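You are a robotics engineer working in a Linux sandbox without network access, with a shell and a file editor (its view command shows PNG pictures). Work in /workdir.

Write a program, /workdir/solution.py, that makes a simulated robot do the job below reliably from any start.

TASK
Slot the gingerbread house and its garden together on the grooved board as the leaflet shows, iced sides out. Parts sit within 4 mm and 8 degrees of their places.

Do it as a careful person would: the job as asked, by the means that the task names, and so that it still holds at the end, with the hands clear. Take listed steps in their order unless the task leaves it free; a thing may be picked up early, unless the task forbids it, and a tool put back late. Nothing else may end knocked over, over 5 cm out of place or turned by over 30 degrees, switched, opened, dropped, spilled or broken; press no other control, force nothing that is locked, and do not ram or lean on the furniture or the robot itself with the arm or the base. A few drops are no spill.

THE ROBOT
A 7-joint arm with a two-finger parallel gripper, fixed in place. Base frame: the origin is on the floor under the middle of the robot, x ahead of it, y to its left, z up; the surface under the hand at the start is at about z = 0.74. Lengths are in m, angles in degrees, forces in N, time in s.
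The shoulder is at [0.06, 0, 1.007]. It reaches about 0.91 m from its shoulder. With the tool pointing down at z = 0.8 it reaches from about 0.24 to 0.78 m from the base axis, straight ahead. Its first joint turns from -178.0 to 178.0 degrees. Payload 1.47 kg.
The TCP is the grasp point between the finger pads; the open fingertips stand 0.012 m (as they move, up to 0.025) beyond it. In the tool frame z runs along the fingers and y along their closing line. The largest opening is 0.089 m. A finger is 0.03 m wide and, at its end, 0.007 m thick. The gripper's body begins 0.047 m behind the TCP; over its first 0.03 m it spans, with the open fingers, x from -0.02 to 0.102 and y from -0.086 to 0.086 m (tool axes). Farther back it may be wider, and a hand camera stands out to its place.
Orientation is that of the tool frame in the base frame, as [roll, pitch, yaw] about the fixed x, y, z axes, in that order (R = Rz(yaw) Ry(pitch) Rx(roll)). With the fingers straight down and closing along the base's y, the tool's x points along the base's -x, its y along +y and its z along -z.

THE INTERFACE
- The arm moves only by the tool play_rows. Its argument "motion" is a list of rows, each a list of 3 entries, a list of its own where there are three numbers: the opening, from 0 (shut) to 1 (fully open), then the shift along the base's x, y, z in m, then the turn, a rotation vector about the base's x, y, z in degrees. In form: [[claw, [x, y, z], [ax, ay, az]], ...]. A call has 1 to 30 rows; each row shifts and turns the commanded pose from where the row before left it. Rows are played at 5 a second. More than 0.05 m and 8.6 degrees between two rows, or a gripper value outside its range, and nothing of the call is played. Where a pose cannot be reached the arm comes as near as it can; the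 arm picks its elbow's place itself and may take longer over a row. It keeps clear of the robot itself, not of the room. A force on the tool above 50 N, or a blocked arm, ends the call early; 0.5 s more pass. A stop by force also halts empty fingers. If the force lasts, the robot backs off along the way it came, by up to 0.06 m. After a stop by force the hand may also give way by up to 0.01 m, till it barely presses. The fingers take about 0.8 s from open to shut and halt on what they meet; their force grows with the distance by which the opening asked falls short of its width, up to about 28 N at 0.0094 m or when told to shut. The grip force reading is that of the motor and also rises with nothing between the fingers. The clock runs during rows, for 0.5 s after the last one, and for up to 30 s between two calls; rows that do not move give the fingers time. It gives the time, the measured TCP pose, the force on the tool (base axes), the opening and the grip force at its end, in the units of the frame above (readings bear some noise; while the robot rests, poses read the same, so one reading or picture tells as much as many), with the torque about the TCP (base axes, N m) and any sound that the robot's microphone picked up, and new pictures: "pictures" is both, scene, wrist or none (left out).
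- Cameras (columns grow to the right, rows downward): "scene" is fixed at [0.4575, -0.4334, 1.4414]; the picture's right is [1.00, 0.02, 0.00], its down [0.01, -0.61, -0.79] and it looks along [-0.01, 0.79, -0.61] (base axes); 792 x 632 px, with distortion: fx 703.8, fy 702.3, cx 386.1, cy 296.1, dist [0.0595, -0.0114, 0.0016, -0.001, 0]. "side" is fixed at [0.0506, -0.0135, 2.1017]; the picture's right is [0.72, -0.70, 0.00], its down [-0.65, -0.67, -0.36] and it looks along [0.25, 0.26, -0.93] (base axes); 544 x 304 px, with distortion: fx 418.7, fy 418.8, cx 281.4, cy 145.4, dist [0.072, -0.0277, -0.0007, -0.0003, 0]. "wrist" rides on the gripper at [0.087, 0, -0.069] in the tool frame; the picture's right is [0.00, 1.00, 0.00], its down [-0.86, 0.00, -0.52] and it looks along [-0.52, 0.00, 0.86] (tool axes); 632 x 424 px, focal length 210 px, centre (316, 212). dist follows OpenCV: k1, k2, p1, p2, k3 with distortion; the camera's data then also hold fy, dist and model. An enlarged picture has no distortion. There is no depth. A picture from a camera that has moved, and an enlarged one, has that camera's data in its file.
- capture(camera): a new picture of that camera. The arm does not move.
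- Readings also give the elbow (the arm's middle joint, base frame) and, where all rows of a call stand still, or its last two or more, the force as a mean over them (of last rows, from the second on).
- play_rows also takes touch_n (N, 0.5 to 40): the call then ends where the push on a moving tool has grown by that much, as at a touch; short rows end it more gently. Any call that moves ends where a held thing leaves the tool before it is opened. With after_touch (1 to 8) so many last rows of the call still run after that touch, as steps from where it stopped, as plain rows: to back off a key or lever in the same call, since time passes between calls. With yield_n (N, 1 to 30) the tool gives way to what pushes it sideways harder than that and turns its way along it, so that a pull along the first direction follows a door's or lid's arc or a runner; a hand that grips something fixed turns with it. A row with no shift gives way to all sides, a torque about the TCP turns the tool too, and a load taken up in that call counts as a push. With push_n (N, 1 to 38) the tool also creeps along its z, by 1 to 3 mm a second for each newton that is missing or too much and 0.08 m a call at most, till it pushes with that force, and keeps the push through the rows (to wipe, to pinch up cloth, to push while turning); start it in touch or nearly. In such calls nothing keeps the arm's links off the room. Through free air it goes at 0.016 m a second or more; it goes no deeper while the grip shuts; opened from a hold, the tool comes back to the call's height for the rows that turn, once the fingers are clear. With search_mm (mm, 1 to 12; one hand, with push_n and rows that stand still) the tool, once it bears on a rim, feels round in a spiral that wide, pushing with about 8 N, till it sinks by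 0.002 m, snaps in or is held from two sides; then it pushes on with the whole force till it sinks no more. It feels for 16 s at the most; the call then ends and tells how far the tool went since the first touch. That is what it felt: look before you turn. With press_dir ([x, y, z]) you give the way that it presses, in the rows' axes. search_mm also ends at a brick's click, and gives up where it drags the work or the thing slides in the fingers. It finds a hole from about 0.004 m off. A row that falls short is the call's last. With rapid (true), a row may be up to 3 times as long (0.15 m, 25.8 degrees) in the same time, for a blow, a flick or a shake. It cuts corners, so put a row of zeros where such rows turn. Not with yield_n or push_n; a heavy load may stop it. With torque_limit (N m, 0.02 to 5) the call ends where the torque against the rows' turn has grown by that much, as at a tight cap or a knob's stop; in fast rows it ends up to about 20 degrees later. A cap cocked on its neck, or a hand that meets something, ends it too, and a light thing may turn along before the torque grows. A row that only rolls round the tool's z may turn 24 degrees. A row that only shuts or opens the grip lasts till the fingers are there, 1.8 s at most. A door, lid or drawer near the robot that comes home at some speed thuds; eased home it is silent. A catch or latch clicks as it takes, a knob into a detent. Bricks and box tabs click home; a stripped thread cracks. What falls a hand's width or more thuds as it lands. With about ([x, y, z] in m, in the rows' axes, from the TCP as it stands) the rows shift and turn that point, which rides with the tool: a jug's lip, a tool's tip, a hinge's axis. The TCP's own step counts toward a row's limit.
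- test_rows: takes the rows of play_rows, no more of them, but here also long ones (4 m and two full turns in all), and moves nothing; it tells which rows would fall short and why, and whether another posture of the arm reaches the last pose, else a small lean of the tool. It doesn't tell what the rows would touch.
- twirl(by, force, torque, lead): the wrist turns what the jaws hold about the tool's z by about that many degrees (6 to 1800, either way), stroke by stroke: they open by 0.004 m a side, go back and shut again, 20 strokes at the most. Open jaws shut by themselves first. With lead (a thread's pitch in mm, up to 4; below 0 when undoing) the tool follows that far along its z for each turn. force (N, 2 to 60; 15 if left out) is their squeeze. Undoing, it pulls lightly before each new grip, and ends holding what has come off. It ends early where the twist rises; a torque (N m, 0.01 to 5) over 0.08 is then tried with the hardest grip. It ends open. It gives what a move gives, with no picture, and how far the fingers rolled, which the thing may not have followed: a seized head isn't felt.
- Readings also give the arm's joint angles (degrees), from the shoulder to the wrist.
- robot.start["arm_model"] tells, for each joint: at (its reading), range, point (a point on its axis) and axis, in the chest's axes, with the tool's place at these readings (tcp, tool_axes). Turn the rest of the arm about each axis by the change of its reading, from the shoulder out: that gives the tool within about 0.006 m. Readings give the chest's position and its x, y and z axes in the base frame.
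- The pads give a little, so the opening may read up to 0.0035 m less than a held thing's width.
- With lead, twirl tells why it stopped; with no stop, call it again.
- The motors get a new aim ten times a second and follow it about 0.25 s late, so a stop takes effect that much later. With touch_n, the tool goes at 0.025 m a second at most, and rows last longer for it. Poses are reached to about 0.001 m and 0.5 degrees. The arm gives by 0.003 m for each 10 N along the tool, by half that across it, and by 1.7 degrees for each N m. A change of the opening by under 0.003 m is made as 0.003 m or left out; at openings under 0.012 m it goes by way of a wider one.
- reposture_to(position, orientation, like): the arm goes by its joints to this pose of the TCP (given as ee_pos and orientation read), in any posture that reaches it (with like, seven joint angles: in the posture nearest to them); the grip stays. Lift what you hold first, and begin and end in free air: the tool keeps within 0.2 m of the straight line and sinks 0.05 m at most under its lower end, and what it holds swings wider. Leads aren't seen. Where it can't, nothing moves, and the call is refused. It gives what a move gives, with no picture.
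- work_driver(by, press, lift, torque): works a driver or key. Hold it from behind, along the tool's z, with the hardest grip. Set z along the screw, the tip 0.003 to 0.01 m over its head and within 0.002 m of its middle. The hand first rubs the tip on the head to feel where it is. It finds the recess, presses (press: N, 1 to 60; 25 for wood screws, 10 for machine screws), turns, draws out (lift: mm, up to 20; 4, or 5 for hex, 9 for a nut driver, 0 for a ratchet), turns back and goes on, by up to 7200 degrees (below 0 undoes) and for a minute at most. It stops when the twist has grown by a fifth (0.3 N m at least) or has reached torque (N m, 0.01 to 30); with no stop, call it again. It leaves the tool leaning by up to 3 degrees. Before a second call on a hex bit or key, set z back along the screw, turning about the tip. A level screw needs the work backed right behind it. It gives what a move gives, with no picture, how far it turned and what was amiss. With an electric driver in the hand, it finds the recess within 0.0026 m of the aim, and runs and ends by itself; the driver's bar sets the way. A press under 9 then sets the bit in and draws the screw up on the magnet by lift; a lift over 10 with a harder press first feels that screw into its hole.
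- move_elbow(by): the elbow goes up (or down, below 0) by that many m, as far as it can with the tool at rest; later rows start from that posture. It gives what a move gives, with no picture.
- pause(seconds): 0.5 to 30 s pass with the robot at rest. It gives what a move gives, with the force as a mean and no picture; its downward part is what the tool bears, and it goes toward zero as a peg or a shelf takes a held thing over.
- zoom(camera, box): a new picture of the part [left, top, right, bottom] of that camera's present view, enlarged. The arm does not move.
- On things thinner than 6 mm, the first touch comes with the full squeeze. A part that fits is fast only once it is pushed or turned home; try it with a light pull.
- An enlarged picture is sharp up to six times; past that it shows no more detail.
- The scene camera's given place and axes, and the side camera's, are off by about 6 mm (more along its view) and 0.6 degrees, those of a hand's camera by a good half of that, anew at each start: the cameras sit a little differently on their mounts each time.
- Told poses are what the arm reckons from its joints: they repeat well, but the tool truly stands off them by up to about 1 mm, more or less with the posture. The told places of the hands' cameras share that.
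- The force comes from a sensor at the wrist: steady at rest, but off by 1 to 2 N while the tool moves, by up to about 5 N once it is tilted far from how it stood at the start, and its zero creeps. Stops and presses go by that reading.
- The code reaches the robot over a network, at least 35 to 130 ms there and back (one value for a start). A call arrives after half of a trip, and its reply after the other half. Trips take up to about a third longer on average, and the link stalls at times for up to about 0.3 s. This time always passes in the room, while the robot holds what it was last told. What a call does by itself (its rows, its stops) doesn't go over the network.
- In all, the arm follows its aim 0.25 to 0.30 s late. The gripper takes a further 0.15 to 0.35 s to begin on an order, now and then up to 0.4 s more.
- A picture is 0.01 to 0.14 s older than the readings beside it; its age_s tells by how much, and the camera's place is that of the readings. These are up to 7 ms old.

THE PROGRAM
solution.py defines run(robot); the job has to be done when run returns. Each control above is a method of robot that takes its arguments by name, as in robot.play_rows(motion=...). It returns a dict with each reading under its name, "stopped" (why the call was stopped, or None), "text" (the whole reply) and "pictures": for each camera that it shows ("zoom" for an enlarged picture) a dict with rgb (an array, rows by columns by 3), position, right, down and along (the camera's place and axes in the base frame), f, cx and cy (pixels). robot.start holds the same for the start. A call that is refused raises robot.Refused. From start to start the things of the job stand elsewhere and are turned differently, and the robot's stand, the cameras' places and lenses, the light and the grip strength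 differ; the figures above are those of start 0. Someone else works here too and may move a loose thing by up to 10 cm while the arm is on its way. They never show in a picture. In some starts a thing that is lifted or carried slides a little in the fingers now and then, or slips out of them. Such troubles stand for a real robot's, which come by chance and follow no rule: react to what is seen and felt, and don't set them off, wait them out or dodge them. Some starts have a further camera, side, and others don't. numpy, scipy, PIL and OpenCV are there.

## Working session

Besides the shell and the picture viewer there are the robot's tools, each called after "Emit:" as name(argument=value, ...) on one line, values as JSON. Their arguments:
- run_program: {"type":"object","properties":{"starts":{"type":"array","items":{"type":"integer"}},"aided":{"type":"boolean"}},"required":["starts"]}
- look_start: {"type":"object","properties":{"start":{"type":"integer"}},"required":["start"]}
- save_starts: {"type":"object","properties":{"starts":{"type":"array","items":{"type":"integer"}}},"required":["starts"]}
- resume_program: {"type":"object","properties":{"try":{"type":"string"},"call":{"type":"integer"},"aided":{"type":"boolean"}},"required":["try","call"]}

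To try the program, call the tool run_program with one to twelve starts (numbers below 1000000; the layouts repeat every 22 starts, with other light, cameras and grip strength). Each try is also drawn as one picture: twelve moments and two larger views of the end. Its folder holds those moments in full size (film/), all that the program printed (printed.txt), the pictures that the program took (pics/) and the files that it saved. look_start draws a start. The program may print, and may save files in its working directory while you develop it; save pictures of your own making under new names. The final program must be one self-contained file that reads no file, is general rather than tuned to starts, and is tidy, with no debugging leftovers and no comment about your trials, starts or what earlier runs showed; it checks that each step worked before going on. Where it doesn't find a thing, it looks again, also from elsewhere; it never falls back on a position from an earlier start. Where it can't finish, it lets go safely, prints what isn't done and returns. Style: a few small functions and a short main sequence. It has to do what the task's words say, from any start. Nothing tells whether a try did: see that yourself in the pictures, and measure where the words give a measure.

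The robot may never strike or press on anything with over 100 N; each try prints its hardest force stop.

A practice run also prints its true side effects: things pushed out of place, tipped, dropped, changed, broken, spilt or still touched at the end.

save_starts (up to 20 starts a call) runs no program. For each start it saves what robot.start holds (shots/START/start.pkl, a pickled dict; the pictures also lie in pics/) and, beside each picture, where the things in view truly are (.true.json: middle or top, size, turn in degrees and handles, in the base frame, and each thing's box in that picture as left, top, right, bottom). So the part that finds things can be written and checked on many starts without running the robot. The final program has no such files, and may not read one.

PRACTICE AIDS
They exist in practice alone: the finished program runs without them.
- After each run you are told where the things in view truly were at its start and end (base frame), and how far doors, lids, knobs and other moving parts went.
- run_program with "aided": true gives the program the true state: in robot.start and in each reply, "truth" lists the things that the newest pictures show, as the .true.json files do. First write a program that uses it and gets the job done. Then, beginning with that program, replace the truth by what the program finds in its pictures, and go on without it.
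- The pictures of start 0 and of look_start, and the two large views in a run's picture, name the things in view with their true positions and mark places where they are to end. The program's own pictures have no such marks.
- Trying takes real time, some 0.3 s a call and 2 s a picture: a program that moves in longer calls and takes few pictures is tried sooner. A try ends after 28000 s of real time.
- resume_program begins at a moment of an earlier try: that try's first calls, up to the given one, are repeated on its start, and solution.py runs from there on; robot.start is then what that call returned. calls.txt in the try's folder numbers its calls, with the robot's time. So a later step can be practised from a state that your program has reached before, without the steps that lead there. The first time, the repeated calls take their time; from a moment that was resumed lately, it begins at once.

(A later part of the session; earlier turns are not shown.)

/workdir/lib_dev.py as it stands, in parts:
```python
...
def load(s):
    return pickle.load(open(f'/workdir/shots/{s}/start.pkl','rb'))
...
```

```bash
cd /workdir && ls && cat src/a_model.py
```

```text
arm0.py
cal3_told.pkl
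cal3_tool.pkl
fit_board.py
fit_parts.py
fitdev.py
lib_dev.py
main.py
pics
rect_parts.py
runs
shots
solution.py
src
start0
t_search.py
"""Builds the gingerbread house and its garden on the grooved board, in the leaflet's order.

Lengths are in mm and angles in degrees; poses are 4 x 4 matrices. A part's frame has its origin
in the middle of its foot, x along it, z up and the iced side toward -y.
"""
import itertools
import math

import cv2
import numpy as np
from numpy.linalg import inv, norm
from scipy.optimize import least_squares
from scipy.spatial.transform import Rotation


# ---------------------------------------------------------------- geometry

def pose(x=0, y=0, z=0, rx=0, ry=0, rz=0):
    matrix = np.eye(4)
    matrix[:3, :3] = Rotation.from_euler('xyz', [rx, ry, rz], degrees=True).as_matrix()
    matrix[:3, 3] = x, y, z
    return matrix


def moved(matrix, points):
    return np.asarray(points, float) @ matrix[:3, :3].T + matrix[:3, 3]


def turn_between(a, b):
    return Rotation.from_matrix(b[:3, :3] @ a[:3, :3].T).as_rotvec(degrees=True)


def turned(matrix, turn, pivot):
    """The pose turned by a rotation vector about a point of the base frame."""
    spin = np.eye(4)
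    spin[:3, :3] = Rotation.from_rotvec(turn, degrees=True).as_matrix()
    spin[:3, 3] = pivot - spin[:3, :3] @ pivot
    return spin @ matrix


def apart(a, b):
    return norm(b[:3, 3] - a[:3, 3]), norm(turn_between(a, b))


def line(a, b, step):
    """Poses from a (left out) to b, at most step mm and 7 degrees apart."""
    shift, turn = b[:3, 3] - a[:3, 3], turn_between(a, b)
    count = max(1, math.ceil(max(norm(shift) / step, norm(turn) / min(7, step))))
    return [pose(*shift * t) @ turned(a, turn * t, a[:3, 3]) for t in np.arange(1, count + 1) / count]


def prism(outline, low, high, axis=1):
    outline = np.array(outline, float)
    return np.stack([np.insert(outline, axis, low, 1), np.insert(outline, axis, high, 1)])


def box(x0, x1, y0, y1, z0, z1):
    return prism([(x0, y0), (x1, y0), (x1, y1), (x0, y1)], z0, z1, axis=2)


def mirrored(half):
    return half + [(-x, z) for x, z in half[::-1] if x]


def skin(solid, spacing):
    """Points spread over a prism: along its rims and over its two faces."""
    axis = np.argmax(np.abs(solid[1, 0] - solid[0, 0]))
    flat = np.delete(solid[0], axis, 1)
    rim = [np.linspace(a, b, int(norm(b - a) // spacing) + 1, endpoint=False)
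           for a, b in zip(flat, np.roll(flat, -1, 0))]
    grid = itertools.product(*(np.arange(a + spacing / 2, b, spacing) for a, b in zip(flat.min(0), flat.max(0))))
    inner = [p for p in grid if cv2.pointPolygonTest(flat.astype(np.float32), p, False) > 0]
    return prism(np.vstack(rim + inner), solid[0, 0, axis], solid[1, 0, axis], axis).reshape(-1, 3)


# ---------------------------------------------------------------- the kit

THICK = 7
OUTLINES = {
    'gable': mirrored([(62, 0), (62, 56.5), (76.7, 76), (70.6, 82.2), (62, 73.5), (48.3, 87), (46.2, 84.5),
                       (46.2, 40), (37.8, 40), (37.8, 97.4), (0, 135)]),
    'wall': mirrored([(37.8, 0), (37.8, 41), (46.2, 41), (46.2, 0), (65, 0), (65, 78)]),
    'roof': mirrored([(70, 0), (70, 85)]),
    'short tree': mirrored([(33, 0), (33, 10), (22, 34), (26, 34), (15, 66), (6.2, 66), (4.2, 63), (4.2, 33)]),
    'tall tree': mirrored([(0, 34), (4.2, 34), (4.2, 0), (33, 0), (33, 10), (22, 34), (26, 34), (15, 66), (18, 66),
                           (0, 98)]),
    'fence': mirrored([(32, 0), (32, 30), (24, 38), (16, 30), (8, 38), (0, 30)]),
    'dog': [(-28, 0), (28, 0), (28, 10), (16, 10), (16, 36), (31, 39), (32, 49), (23, 50), (19, 60), (13, 51), (7, 37),
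            (-15, 35), (-22, 49), (-28, 46), (-23, 28), (-27, 10)],
    'chimney': mirrored([(0, 14), (14, 0), (18, 0), (18, 42)]),
}
RACKS = ((275, 56.25, ('fence', 'dog', 'wall', 'roof', 'door gable')),          # length, pitch, contents
         (315, 53.0, ('fence', 'short tree', 'tall tree', 'wall', 'roof', 'window gable')))
GROOVES = ((-45, 67, 63, [(-27, 27)]), (-45, -17, 63, [(-27, 27)]),             # x, y, end stops, rails
           (98, 45, 34, [(-30, -9), (9, 30)]), (100, -50, 29, [(-27, 27)]),
           (-105, -80, 33, [(-27, 27)]), (15, -80, 33, [(-27, 27)]))
HOUSE = pose(-45, 25)
HOOK = (62, 73.5)                       # the notch of a gable in which a roof's lower edge rests
TABLE_Z = 740


class Thing:
    """Prisms by colour, at a pose that rides with a parent."""

    def __init__(self, name, solids, local, parent=None, spacing=6):
        self.name, self.solids, self.local, self.parent = name, solids, local, parent
        self.points = {colour: np.vstack([skin(s, spacing) for s in group]) for colour, group in solids.items()}

    @property
    def pose(self):
        return self.local if self.parent is None else self.parent.pose @ self.local

    @property
    def cloud(self):
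        return np.vstack(list(self.points.values()))

    def hand_over(self, parent, at):
        self.parent, self.local = parent, at if parent is None else inv(parent.pose) @ at


def make_part(name, local, parent=None):
    kind = 'gable' if 'gable' in name else name
    half = 12 if kind == 'chimney' else THICK / 2
    solids = {'brown': [prism(OUTLINES[kind], -half, half)]}
    if kind == 'chimney':
        solids['icing'] = [box(-17, 17, -11, 11, 42, 43.5)]
    part = Thing(name, solids, local, parent)
    part.kind, part.thick = kind, 2 * half
    return part


def make_board():
    def rail(side, gap, height):
        return np.array([(gap, 0), (gap + 4, 0), (gap + 4, height), (gap + 2, height), (gap, height - 2.6)]) * (side, 1)

    rails = []
    for (x, y, stop, spans), side in itertools.product(GROOVES, (1, -1)):
        rails += [prism(rail(side, 4, 8.8) + (y, 0), x + a, x + b, axis=0) for a, b in spans]
        rails.append(prism(rail(side, stop, 7) + (x, 0), y - 6, y + 6))
    plate = mirrored([(145, -100), (150, -95), (150, 95), (145, 100)])
    return Thing('board', {'green': rails, 'white': [prism(plate, -8, 0, axis=2)]}, pose(z=TABLE_Z + 10), spacing=10)


def make_rack(length, pitch, names):
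    rack = Thing('rack', {'wood': [box(-55, 55, -length / 2, length / 2, -7, 0)]}, pose(z=TABLE_Z + 8), spacing=10)
    return rack, [make_part(name, pose(y=pitch * (i - (len(names) - 1) / 2)), rack) for i, name in enumerate(names)]


def make_leaflet():
    sheet = Thing('leaflet', {'white': [box(-210, 210, 0, 2, 0, 300)]}, pose(z=TABLE_Z), spacing=15)
    sheet.solids['white'] = [moved(pose(rx=-28), sheet.solids['white'][0])]
    sheet.points['white'] = moved(pose(rx=-28), sheet.points['white'])
    return sheet
```

```bash
cd /workdir && cat src/b_vision.py && cat t_search.py && cat lib_dev.py && cat arm0.py
```

```text
# ---------------------------------------------------------------- vision

LAYERS = ('dark', 'icing', 'brown', 'green', 'wood', 'white')       # each is taken to hide those after it


def ramp(value, low, high):
    return np.clip((value - low) / (high - low), 0, 1)


def colour_maps(rgb):
    """How well each pixel fits each material, from 0 to 1."""
    smooth = cv2.GaussianBlur(rgb, (0, 0), 0.8) + 4
    red, blue = np.log(smooth[..., 0] / smooth[..., 1]), np.log(smooth[..., 2] / smooth[..., 1])
    brown = ramp(red + 0.6 * blue, 0.02, 0.14) * ramp(red, 0.2, 0.35)
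    table = ramp(blue - red, 0.04, 0.2) * ramp(blue, -0.12, -0.02)
    white = (1 - table) * ramp(np.hypot(red, blue), 0.34, 0.2) * ramp(smooth[..., 1], 55, 95)
    return {'brown': brown, 'table': table, 'white': white, 'icing': white,
            'green': ramp(-red - blue, 0.2, 0.55) * ramp(-red, 0.05, 0.2),
            'wood': (1 - brown) * ramp(-blue, 0.12, 0.28) * ramp(red, 0, 0.1)}


class View:
    """A picture, with the camera's pose as told or as the hand and the camera's mount give it."""

    def __init__(self, picture, tool=None, mount=None, fingers=()):
        self.rgb = picture['rgb'].astype(np.float32)
        self.maps = colour_maps(self.rgb)
        self.focal, self.centre = picture['f'], np.array([picture['cx'], picture['cy']]) - 0.5
        self.radial = picture.get('dist', (0, 0))[:2]
        self.size = np.array(self.rgb.shape[1::-1])
        self.tool, self.mount, self.fingers = tool, mount, fingers
        self.told = np.eye(4)
        self.told[:3] = np.stack([picture[key] for key in ('right', 'down', 'along', 'position')], 1) * (1, 1, 1, 1000)

    @property
    def pose(self):
        return self.told if self.mount is None else self.tool @ self.mount.local

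    def project(self, frame, points):
        """Pixels of points given in a frame; what lies behind the camera falls far outside."""
        seen = moved(inv(self.pose) @ frame, points)
        flat = seen[..., :2] / np.maximum(seen[..., 2:], 1)
        square = np.minimum((flat ** 2).sum(-1, keepdims=True), 1.5)
        return flat * (1 + self.radial[0] * square + self.radial[1] * square ** 2) * self.focal + self.centre

    def covered(self):
        """Mask of what the hand hides."""
        mask = np.zeros(self.size[::-1], np.uint8)
        for solid in self.fingers:
            hull = cv2.convexHull(self.project(self.tool, solid.reshape(-1, 3)).clip(-9e3, 9e3).astype(np.int32))
            cv2.fillConvexPoly(mask, hull, 1)
        return mask


def sample(image, pixels, border=cv2.BORDER_REPLICATE):
    pixels = pixels.astype(np.float32)
    return cv2.remap(image, pixels[..., 0], pixels[..., 1], cv2.INTER_LINEAR, borderMode=border)


def contour(view, frame, solid, mask):
    """Paints a prism into the mask. Returns points on its contour and the contour's normals in the picture."""
    corners = view.project(frame, solid)
    if np.abs(corners).max() > 9e3:
        return np.zeros((0, 3)), np.zeros((0, 2))
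    count = solid.shape[1]
    i = np.arange(count)
    j = (i + 1) % count
    faces = [corners[0], corners[1, ::-1], *np.stack([corners[0, j], corners[0, i], corners[1, i], corners[1, j]], 1)]
    for face in faces:
        cv2.fillPoly(mask, [np.round(face * 16).astype(np.int32)], 1, shift=4)
    facing = np.array([cv2.contourArea(face.astype(np.float32), True) > 0 for face in faces])
    sides = facing[2:]
    a, b = np.vstack([np.c_[i, j][sides != facing[0]], np.c_[i, j][sides != facing[1]] + count,
                      np.c_[j, j + count][sides != sides[j]]]).T
    corners, solid = corners.reshape(-1, 2), solid.reshape(-1, 3)
    along = corners[b] - corners[a]
    counts = np.minimum((norm(along, axis=1) + 1) // 5, 200).astype(int)
    edge = np.repeat(np.arange(len(a)), counts)
    t = ((np.arange(len(edge)) - np.repeat(np.cumsum(counts) - counts, counts) + 0.5) / counts[edge])[:, None]
    normals = along[edge, ::-1] * (1, -1) / norm(along[edge], axis=1, keepdims=True)
    return solid[a[edge]] * (1 - t) + solid[b[edge]] * t, normals


def outlines(view, things):
    """Yields (thing, colour, points, pixels, outward normals) where a thing should border on another colour."""
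    hidden = view.covered()
    for colour in LAYERS:
        mask = np.zeros_like(hidden)
        found = [(thing, [contour(view, thing.pose, solid, mask) for solid in thing.solids[colour]])
                 for thing in things if colour in thing.solids]
        blocked = cv2.dilate(hidden, np.ones((7, 7), np.uint8))
        for thing, pieces in found:
            points, normals = (np.vstack(column) for column in zip(*pieces))
            pixels = view.project(thing.pose, points)
            keep = ((pixels > 6) & (pixels < view.size - 7)).all(1)
            if colour == 'brown' and thing.parent is not None and thing.parent.name != 'hand':
                keep &= points[:, 2] > 12                                        # a foot is behind rails
            points, pixels, normals = points[keep], pixels[keep], normals[keep]
            at = lambda image, shift: image[tuple(np.round(pixels + shift * normals).astype(int).T[::-1])].astype(int)
            outward = (at(mask, -2) - at(mask, 2)) * (1 - at(blocked, 0))
            keep = outward != 0
            if keep.any():
                yield thing, colour, points[keep], pixels[keep], (normals * outward[:, None])[keep]
        hidden |= mask


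def find_edges(view, colour, pixels, normals, reach):
    """How far along each normal the colour truly ends, and whether it was seen to."""
    steps = np.arange(-reach - 5, reach + 5.1, 0.5)
    probes = pixels[:, None] + steps[:, None] * normals[:, None]
    fall = cv2.filter2D(sample(view.maps[colour], probes), -1, np.sign(np.arange(6., -7, -1))[None] / 6)
    best = 10 + np.argmax((fall * (1 - 0.3 * (steps / reach) ** 2))[:, 10:-10], 1)
    rows = np.arange(len(pixels))
    window = sample(view.rgb, probes)[rows[:, None], best[:, None] + np.arange(-6, 7)]
    contrast = window[:, :2].mean(1) - window[:, -2:].mean(1)
    slope = np.einsum('nkc,nc->nk', -np.diff(window, axis=1), contrast).clip(0) ** 2
    return steps[best] + slope @ np.arange(-2.75, 3, 0.5) / (slope.sum(1) + 1e-9), fall[rows, best] > 0.35


def fit(views, things, freedom, reaches=(12, 6, 3)):
    """Moves the things in freedom ({thing: likely x, y, z, rx, ry, rz}) till the outlines meet the pictures.

    Returns for each thing the share of its outline that was met."""
    first = {thing: thing.local for thing in freedom}
    scale = np.concatenate([np.array(likely, float) for likely in freedom.values()])
    free = scale > 0
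    watched = [thing for thing in things if thing in freedom or thing.parent in freedom]

    def errors(guess, matches):
        steps = np.zeros(len(scale))
        steps[free] = guess * scale[free]
        for thing, step in zip(freedom, steps.reshape(-1, 6)):
            thing.local = first[thing] @ pose(*step)
        return [((view.project(thing.pose, points) - goals) * normals).sum(1)
                for view, thing, points, goals, normals in matches]

    def costs(guess, matches, softness):
        miss = np.concatenate(errors(guess, matches) + [np.zeros(0)]) / softness
        return np.r_[np.sign(miss) * np.sqrt(np.log1p(miss ** 2)), guess * 1.5]

    guess = np.zeros(free.sum())
    for reach in reaches:
        matches, expected, met = [], dict.fromkeys(things, 0), dict.fromkeys(things, 0)
        for view in views:
            for thing, colour, points, pixels, normals in outlines(view, things):
                if thing in watched:
                    shift, seen = find_edges(view, colour, pixels, normals, reach)
                    goals = pixels + shift[:, None] * normals
                    matches.append((view, thing, points[seen], goals[seen], normals[seen]))
                    expected[thing] += len(points)
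        guess = least_squares(costs, guess, args=(matches, max(0.7, reach / 5)), max_nfev=10).x
        for match, miss in zip(matches, errors(guess, matches)):
            met[match[1]] += (np.abs(miss) < 1.5).sum()
    return {thing: met[thing] / max(expected[thing], 15) for thing in watched}


def clues(family):
    """Flat layers {(colour, height): x, y points} of a thing and its riders, with the table all round."""
    root = family[0]
    layers = {}
    for thing in family:
        for colour, points in thing.points.items():
            points = moved(inv(root.pose) @ thing.pose, points)
            band = np.floor((points[:, 2] - 1) / max(20, np.ptp(points[:, 2]) / 5) if colour != 'brown'
                            else (points[:, 2] - 1) / 20)
            for level in np.unique(band):
                layers.setdefault((colour, level), []).append(points[band == level])
    layers = {key: np.vstack(groups) for key, groups in layers.items() if key[0] != 'brown' or key[1] >= 0}
    low = np.vstack([points for points in layers.values() if points[:, 2].min() < 20])
    low = low[low[:, 2] < 40, :2]
    (x0, y0), (x1, y1) = low.min(0) - 12, low.max(0) + 12
    ring = np.vstack([np.linspace(a, b, 12) for a, b in zip([(x0, y0), (x1, y0), (x1, y1), (x0, y1)],
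                                                           [(x1, y0), (x1, y1), (x0, y1), (x0, y0)])])
    found = [(colour, root.pose[2, 3] + points[:, 2].mean(), points[:, :2]) for (colour, _), points in layers.items()]
    return found + [('table', TABLE_Z, ring)]


def search(family, views, centre, radius, cell, taken=()):
    """Tries every place and heading on the table round centre. Returns the best (score, pose)."""
    layers = clues(family)
    half = int(max(norm(points, axis=1).max() for _, _, points in layers) / cell) + 2
    span = np.arange(-radius - half * cell, radius + half * cell, cell)
    grid = np.dstack(np.meshgrid(centre[0] + span, centre[1] + span))
    clear = [1 - view.covered().astype(np.float32) for view in views]
    evidence = []
    for colour, height, _ in layers:
        pixels = [view.project(pose(z=height), np.insert(grid, 2, 0, 2)) for view in views]
        votes = sum(sample(v.maps[colour] * c, p, cv2.BORDER_CONSTANT) for v, c, p in zip(views, clear, pixels))
        evidence.append(votes / (0.3 + sum(sample(c, p, cv2.BORDER_CONSTANT) for c, p in zip(clear, pixels))))
    allowed = np.ones(grid.shape[:2], bool)
    for place, distance in taken:
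        allowed &= norm(grid - place[:2], axis=2) > distance
    best = (0, None)
    for heading in range(0, 360, 5):
        scores = {}
        for (colour, _, points), layer in zip(layers, evidence):
            kernel = np.zeros((2 * half + 1, 2 * half + 1), np.float32)
            cells = np.round(points @ pose(rz=heading)[:2, :2].T / cell).astype(int) + half
            np.add.at(kernel, tuple(cells.T[::-1]), 1 / len(points))
            scores.setdefault(colour, []).append(cv2.filter2D(layer, -1, kernel, borderType=cv2.BORDER_CONSTANT))
        total = np.prod([np.mean(group, 0) for group in scores.values()], 0).clip(0) ** (1 / len(scores)) * allowed
        at = np.unravel_index(total.argmax(), total.shape)
        if total[at] > best[0]:
            best = (total[at], pose(*grid[at], family[0].pose[2, 3], rz=heading))
    return best


import sys,time
exec(open('src/a_model.py').read()+open('src/b_vision.py').read())
from lib_dev import load,truth,mosaic
def tp(t): return pose(t['centre'][0]*1e3,t['centre'][1]*1e3,0,rz=t['yaw'])
def err(P,Q,sym=360):
    y=(math.degrees(math.atan2(P[1,0],P[0,0])-math.atan2(Q[1,0],Q[0,0]))+sym/2)%sym-sym/2
    return '%4.0f %4.0f'%(norm(P[:2,3]-Q[:2,3]),y)
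for s in map(int,sys.argv[1:]):
    d=load(s); tr=truth(s); t0=time.time()
    views=[View(d['pictures'][k]) for k in ('scene',)]
    g=lambda n:[tp(t) for t in tr if n in t['name']]
    out='%d '%s
    b=make_board(); sc,P=search([b],views,(450,100),750,6); out+='board %.2f %s'%(sc,err(P,g('board')[0]))
    for spec,nm in zip(RACKS,('door','window')):
        r,parts=make_rack(*spec); sc,P=search([r]+parts,views,(450,100),750,6); r.local=P
        sc2,P2=search([r]+parts,views,(450,100),750,6,[(P[:3,3],150)])
        out+=' | rack %.2f (%.2f) %s'%(sc,sc2,err(parts[-1].pose,g(nm)[0]))
    c=make_part('chimney',pose(z=740)); sc,P=search([c],views,(450,100),750,6); sc2,_=search([c],views,(450,100),750,6,[(P[:3,3],60)]); out+=' | chim %.2f (%.2f) %s'%(sc,sc2,err(P,g('chimney')[0],180))
    l=make_leaflet(); sc,P=search([l],views,(450,100),750,10); out+=' | leaf %.2f %s'%(sc,err(P@pose(y=96.5),g('leaflet')[0]) if g('leaflet') else np.round([*P[:2,3],math.degrees(math.atan2(P[1,0],P[0,0]))]))
    print(out,'%.1fs'%(time.time()-t0),flush=True)
import pickle, json, numpy as np, cv2
def load(s):
    return pickle.load(open(f'/workdir/shots/{s}/start.pkl','rb'))
def truth(s):
    out={}
    import glob
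    L=[]
    for f in glob.glob(f'/workdir/shots/{s}/pics/*.true.json'):
        for t in json.load(open(f))['things']:
            key=(t['name'],tuple(t['centre']))
            out[key]=t
    return list(out.values())
def pic(path):
    d=json.load(open(path.replace('.png','.json')))
    d={k:(np.array(v) if isinstance(v,list) else v) for k,v in d.items()}
    d['rgb']=cv2.imread(path)[:,:,::-1].copy()
    return d
def proj(c,P):
    P=np.asarray(P,float)
    Q=P-c['position']
    x=Q@c['right'];y=Q@c['down'];z=Q@c['along']
    x=x/z;y=y/z
    if 'dist' in c:
        k1,k2,p1,p2,k3=c['dist']
        r2=x*x+y*y
        f=1+k1*r2+k2*r2*r2+k3*r2**3
        x,y=x*f+2*p1*x*y+p2*(r2+2*x*x), y*f+p1*(r2+2*y*y)+2*p2*x*y
    return np.stack([c['f']*x+c['cx'],c.get('fy',c['f'])*y+c['cy']],-1)
def save(name,im):
    cv2.imwrite('/workdir/pics/'+name+'.png',im[:,:,::-1] if im.ndim==3 else im)
def mosaic(ims,cols,name,scale=1):
    ims=[cv2.resize(i,None,fx=scale,fy=scale,interpolation=cv2.INTER_AREA) if scale!=1 else i for i in ims]
    h=max(i.shape[0] for i in ims); w=max(i.shape[1] for i in ims)
    ims=[cv2.copyMakeBorder(i,0,h-i.shape[0],0,w-i.shape[1],0) for i in ims]
    while len(ims)%cols: ims.append(ims[0]*0)
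    save(name,np.vstack([np.hstack(ims[i:i+cols]) for i in range(0,len(ims),cols)]))
def rectify(c,O,ex,ey,xr,yr,ppm,grid=10,flipy=True):
    """xr,yr in mm; ppm px per mm"""
    xs=np.arange(xr[0],xr[1],1/ppm); ys=np.arange(yr[1],yr[0],-1/ppm)
    X,Y=np.meshgrid(xs,ys)
    P=np.array(O)+X[...,None]*1e-3*np.array(ex)+Y[...,None]*1e-3*np.array(ey)
    q=proj(c,P).astype(np.float32)
    im=cv2.remap(c['rgb'],q[...,0],q[...,1],cv2.INTER_CUBIC)
    if grid:
        ov=im.copy()
        for x in range(int(np.ceil(xr[0]/grid))*grid,int(xr[1]),grid):
            u=int(round((x-xr[0])*ppm)); cv2.line(ov,(u,0),(u,im.shape[0]),(255,255,0),1)
        for y in range(int(np.ceil(yr[0]/grid))*grid,int(yr[1]),grid):
            v=int(round((yr[1]-y)*ppm)); cv2.line(ov,(0,v),(im.shape[1],v),(255,255,0),1)
        im=cv2.addWeighted(im,0.75,ov,0.25,0)
        for x in range(int(np.ceil(xr[0]/grid))*grid,int(xr[1]),grid):
            u=int(round((x-xr[0])*ppm)); cv2.putText(im,str(x),(u+1,10),0,0.33,(255,255,0))
        for y in range(int(np.ceil(yr[0]/grid))*grid,int(yr[1]),grid):
            v=int(round((yr[1]-y)*ppm)); cv2.putText(im,str(y),(0,v-1),0,0.33,(255,255,0))
    return im
import numpy as np, pickle, math
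from scipy.spatial.transform import Rotation as Rot
def down(psi):
    c,s=math.cos(math.radians(psi)),math.sin(math.radians(psi))
    return np.array([[c,s,0],[s,-c,0],[0,0,-1.]])
def rot(axis,deg):
    a=np.array(axis,float); return Rot.from_rotvec(a/np.linalg.norm(a)*math.radians(deg)).as_matrix()
CAM=np.array([0.0875,0,-0.0695])
class Arm:
    def __init__(s,robot):
        s.r=robot; s.last=robot.start; s.claw=1.0; s.log=[]
    @property
    def p(s): return np.array(s.last['ee_pos'])
    @property
    def R(s): return Rot.from_euler('xyz',s.last['orientation'],degrees=True).as_matrix()
    def play(s,rows,**k):
        s.last=s.r.play_rows(motion=[[float(c),[float(x) for x in d],[float(x) for x in w]] for c,d,w in rows],**k); return s.last
    def move(s,p,R=None,step=0.04,**k):
        R=s.R if R is None else R
        d=np.array(p)-s.p; w=Rot.from_matrix(R@s.R.T).as_rotvec(degrees=True)
        q7=s.last['joint angles'][6]
        az=lambda p: math.degrees(math.atan2(p[1],p[0]-0.06))
        if abs(q7+az(p)-az(s.p)-w[2])>178 and np.linalg.norm(w)>20:
            w=w*(1-360/np.linalg.norm(w))
        n=max(1,math.ceil(max(np.linalg.norm(d)/step,np.linalg.norm(w)/8)))
        m=n
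        while m>0:
            s.play([(s.claw,d/n,w/n)]*min(m,30),**k); m-=30
            if s.last['stopped']: break
        e=np.linalg.norm(s.p-p)
        if e>0.002 or s.last['stopped']: print('move off',np.round(e,4),s.last['stopped'],s.last['joint angles'])
        return s.last
    def grip(s,w):
        s.claw=w/0.089; return s.play([(s.claw,[0,0,0],[0,0,0])]*2)
    def keep(s,tag,c):
        c=dict(c); c['tag']=tag; c['p']=s.p; c['R']=s.R; c['q']=s.last['joint angles']; c['width']=s.last['width']; s.log.append(c); return c
    def shot(s,tag,cam='wrist'):
        return s.keep(tag,s.r.capture(camera=cam)['pictures'][cam])
    def zoom(s,tag,P,z):
        q=s.R.T@(np.array(P)-s.p)-CAM
        a=np.array([-0.5175,0,0.8557]); d=np.array([-0.8557,0,-0.5175])
        u=316+209.9*q[1]/(q@a); v=212+209.9*(q@d)/(q@a)
        w,h=632/z,424/z
        l=min(max(u-w/2,0),632-w); t=min(max(v-h/2,0),424-h)
        return s.keep(tag,s.r.zoom(camera='wrist',box=[round(l),round(t),round(l+w),round(t+h)])['pictures']['zoom'])
    def dump(s,name='log.pkl'):
        pickle.dump(s.log,open(name,'wb'))
def thing(tr,name,k=0):
    return [t for t in tr if t['name']==name][k]
```

View /workdir/start0/pics/000_scene.png

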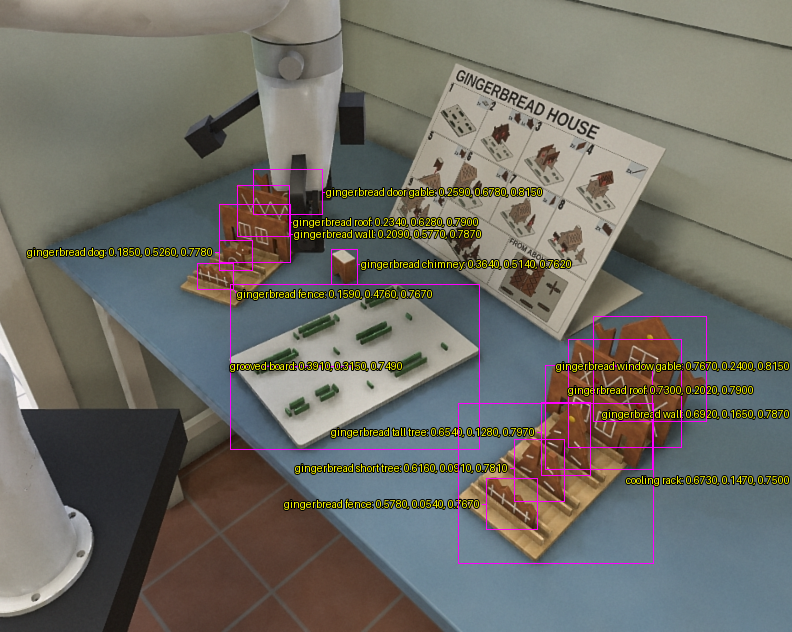

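```bash
cd /workdir && ls pics | head -80 && cat shots/0/pics/000_scene.true.json | head -c 3000 && cat main.py && python -c "
from lib_dev import *
d=load(0)
print(d.keys()); print(d['arm_model'])
"
```

```text
a.png
b.png
leaf.png
m0.png
m1.png
{"time_s": 0.0, "things": [{"name": "grooved board", "centre": [0.391, 0.315, 0.749], "size": [0.3, 0.2, 0.019], "yaw": -143.0, "tilt": 0, "foot_top_z": [0.74, 0.759], "box": [230, 284, 479, 449]}, {"name": "gingerbread fence", "centre": [0.159, 0.476, 0.767], "size": [0.064, 0.007, 0.038], "yaw": -26.0, "tilt": 0, "foot_top_z": [0.748, 0.786], "box": [197, 263, 233, 289]}, {"name": "gingerbread dog", "centre": [0.185, 0.526, 0.778], "size": [0.06, 0.007, 0.06], "yaw": -26.0, "tilt": 0, "foot_top_z": [0.748, 0.808], "box": [219, 240, 252, 270]}, {"name": "gingerbread wall", "centre": [0.209, 0.577, 0.787], "size": [0.13, 0.007, 0.078], "yaw": -26.0, "tilt": 0, "foot_top_z": [0.748, 0.826], "box": [219, 204, 290, 262]}, {"name": "gingerbread roof", "centre": [0.234, 0.628, 0.79], "size": [0.14, 0.007, 0.085], "yaw": -26.0, "tilt": 0, "foot_top_z": [0.748, 0.833], "box": [237, 185, 289, 236]}, {"name": "gingerbread door gable", "centre": [0.259, 0.678, 0.815], "size": [0.154, 0.007, 0.135], "yaw": -26.0, "tilt": 0, "foot_top_z": [0.748, 0.883], "box": [253, 169, 322, 214]}, {"name": "gingerbread fence", "centre": [0.578, 0.054, 0.767], "size": [0.064, 0.007, 0.038], "yaw": -45.0, "tilt": 0, "foot_top_z": [0.748, 0.786], "box": [486, 478, 537, 529]}, {"name": "gingerbread short tree", "centre": [0.616, 0.091, 0.781], "size": [0.066, 0.007, 0.066], "yaw": -45.0, "tilt": 0, "foot_top_z": [0.748, 0.814], "box": [514, 439, 564, 501]}, {"name": "gingerbread tall tree", "centre": [0.654, 0.128, 0.797], "size": [0.066, 0.007, 0.098], "yaw":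 -45.0, "tilt": 0, "foot_top_z": [0.748, 0.846], "box": [541, 402, 590, 475]}, {"name": "gingerbread wall", "centre": [0.692, 0.165, 0.787], "size": [0.13, 0.007, 0.078], "yaw": -45.0, "tilt": 0, "foot_top_z": [0.748, 0.826], "box": [545, 365, 652, 469]}, {"name": "gingerbread roof", "centre": [0.73, 0.202, 0.79], "size": [0.14, 0.007, 0.085], "yaw": -45.0, "tilt": 0, "foot_top_z": [0.748, 0.833], "box": [568, 339, 681, 447]}, {"name": "gingerbread window gable", "centre": [0.767, 0.24, 0.815], "size": [0.154, 0.007, 0.135], "yaw": -45.0, "tilt": 0, "foot_top_z": [0.748, 0.883], "box": [593, 316, 706, 421]}, {"name": "gingerbread chimney", "centre": [0.364, 0.514, 0.762], "size": [0.036, 0.024, 0.044], "yaw": -51.0, "tilt": 0, "foot_top_z": [0.74, 0.783], "box": [331, 249, 357, 284]}, {"name": "cooling rack", "centre": [0.673, 0.147, 0.75], "size": [0.11, 0.315, 0.02], "yaw": -45.0, "tilt": 0, "foot_top_z": [0.74, 0.76], "box": [458, 403, 653, 563]}]}def run(robot):
    a=Arm(robot)
    a.grip(0.03)
    a.move([0.5,-0.1,0.95],down(-60))
    p0=np.array([0.5,-0.1,0.95]); R0=down(-60)
    st={'p':p0.copy(),'R':R0.copy()}
    def step(d,w=(0,0,0),n=1,pad=0,**k):
        d=np.array(d)*1e-3; w=np.array(w,float)
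        a.play([(a.claw,d/n,w/n)]*n+[(a.claw,[0,0,0],[0,0,0])]*pad,**k)
        st['p']+=d; st['R']=Rot.from_rotvec(w,degrees=True).as_matrix()@st['R']
        print('%-22s %-18s n%d p%d %s t%.1f'%(np.round(d*1e3,2),np.round(w,2),n,pad,'T' if k else ' ',a.last['time_s']),'err',np.round((a.p-st['p'])*1e3,1),np.round(Rot.from_matrix(a.R@st['R'].T).as_rotvec(degrees=True),1),a.last['joint angles'],a.last['wrist_force'])
    step((0,0,0)); step((0,0,0),pad=2)
    for i in range(4): step((0.3,0,0))
    for i in range(4): step((-0.3,0,0))
    for i in range(3): step((0,1,0))
    for i in range(3): step((0,-1,0))
    for i in range(3): step((0,0,0),(0.2,0,0))
    for i in range(3): step((0,0,0),(-0.2,0,0))
    for i in range(2):
        step((0,0,-10)); step((0,0,0)); step((0,0,10)); step((0,0,0))
    for i in range(3): step((0,0,-5),touch_n=3)
    step((0,0,15),n=4,pad=2)
    step((0,0,-15),n=10)
    step((50,0,0),n=2); step((0,0,0)); step((0,0,-10),n=3)
    step((0,50,0),n=2,pad=2); step((0,0,0)); step((0,0,-10),n=3)
    step((-50,-50,20),(0,0,40),n=6,pad=2); step((0,0,0)); step((0,0,-10),n=3); step((0,0,-10),n=3,touch_n=3)
dict_keys(['stopped', 'text', 'time_s', 'ee_pos', 'orientation', 'wrist_force', 'moment', 'width', 'grasp_force', 'joint angles', 'elbow', 'chest position', 'chest axes', 'pictures', 'arm_model'])
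{'at': [63.22, -28.25, -26.26, 123.61, -12.2, 82.26, -138.64], 'range': [[-175.0, 175.0], [-116.0, 118.0], [-175.0, 175.0], [-3.0, 181.0], [-175.0, 175.0], [-95.0, 178.0], [-175.0, 175.0]], 'point': [[0.06, 0.0, 0.0], [0.06, 0.0, 0.0], [-0.0025, -0.1238, 0.2581], [0.0369, -0.0973, 0.2804], [0.31, 0.1216, 0.3095], [0.31, 0.1216, 0.3095], [0.3671, 0.1719, 0.2125]], 'axis': [[0.0, 0.0, 1.0], [-0.8928, 0.4505, 0.0], [-0.2133, -0.4226, 0.8809], [-0.625, 0.752, 0.2094], [0.7434, 0.6552, -0.1341], [-0.6612, 0.7502, 0.0], [0.0003, 0.0003, -1.0]], 'slides': [False, False, False, False, False, False, False], 'tcp': [0.3671, 0.1719, 0.0627], 'tool_axes': [[-1.0, -0.0006, -0.0003], [-0.0006, 1.0, 0.0003], [0.0003, 0.0003, -1.0]]}
```

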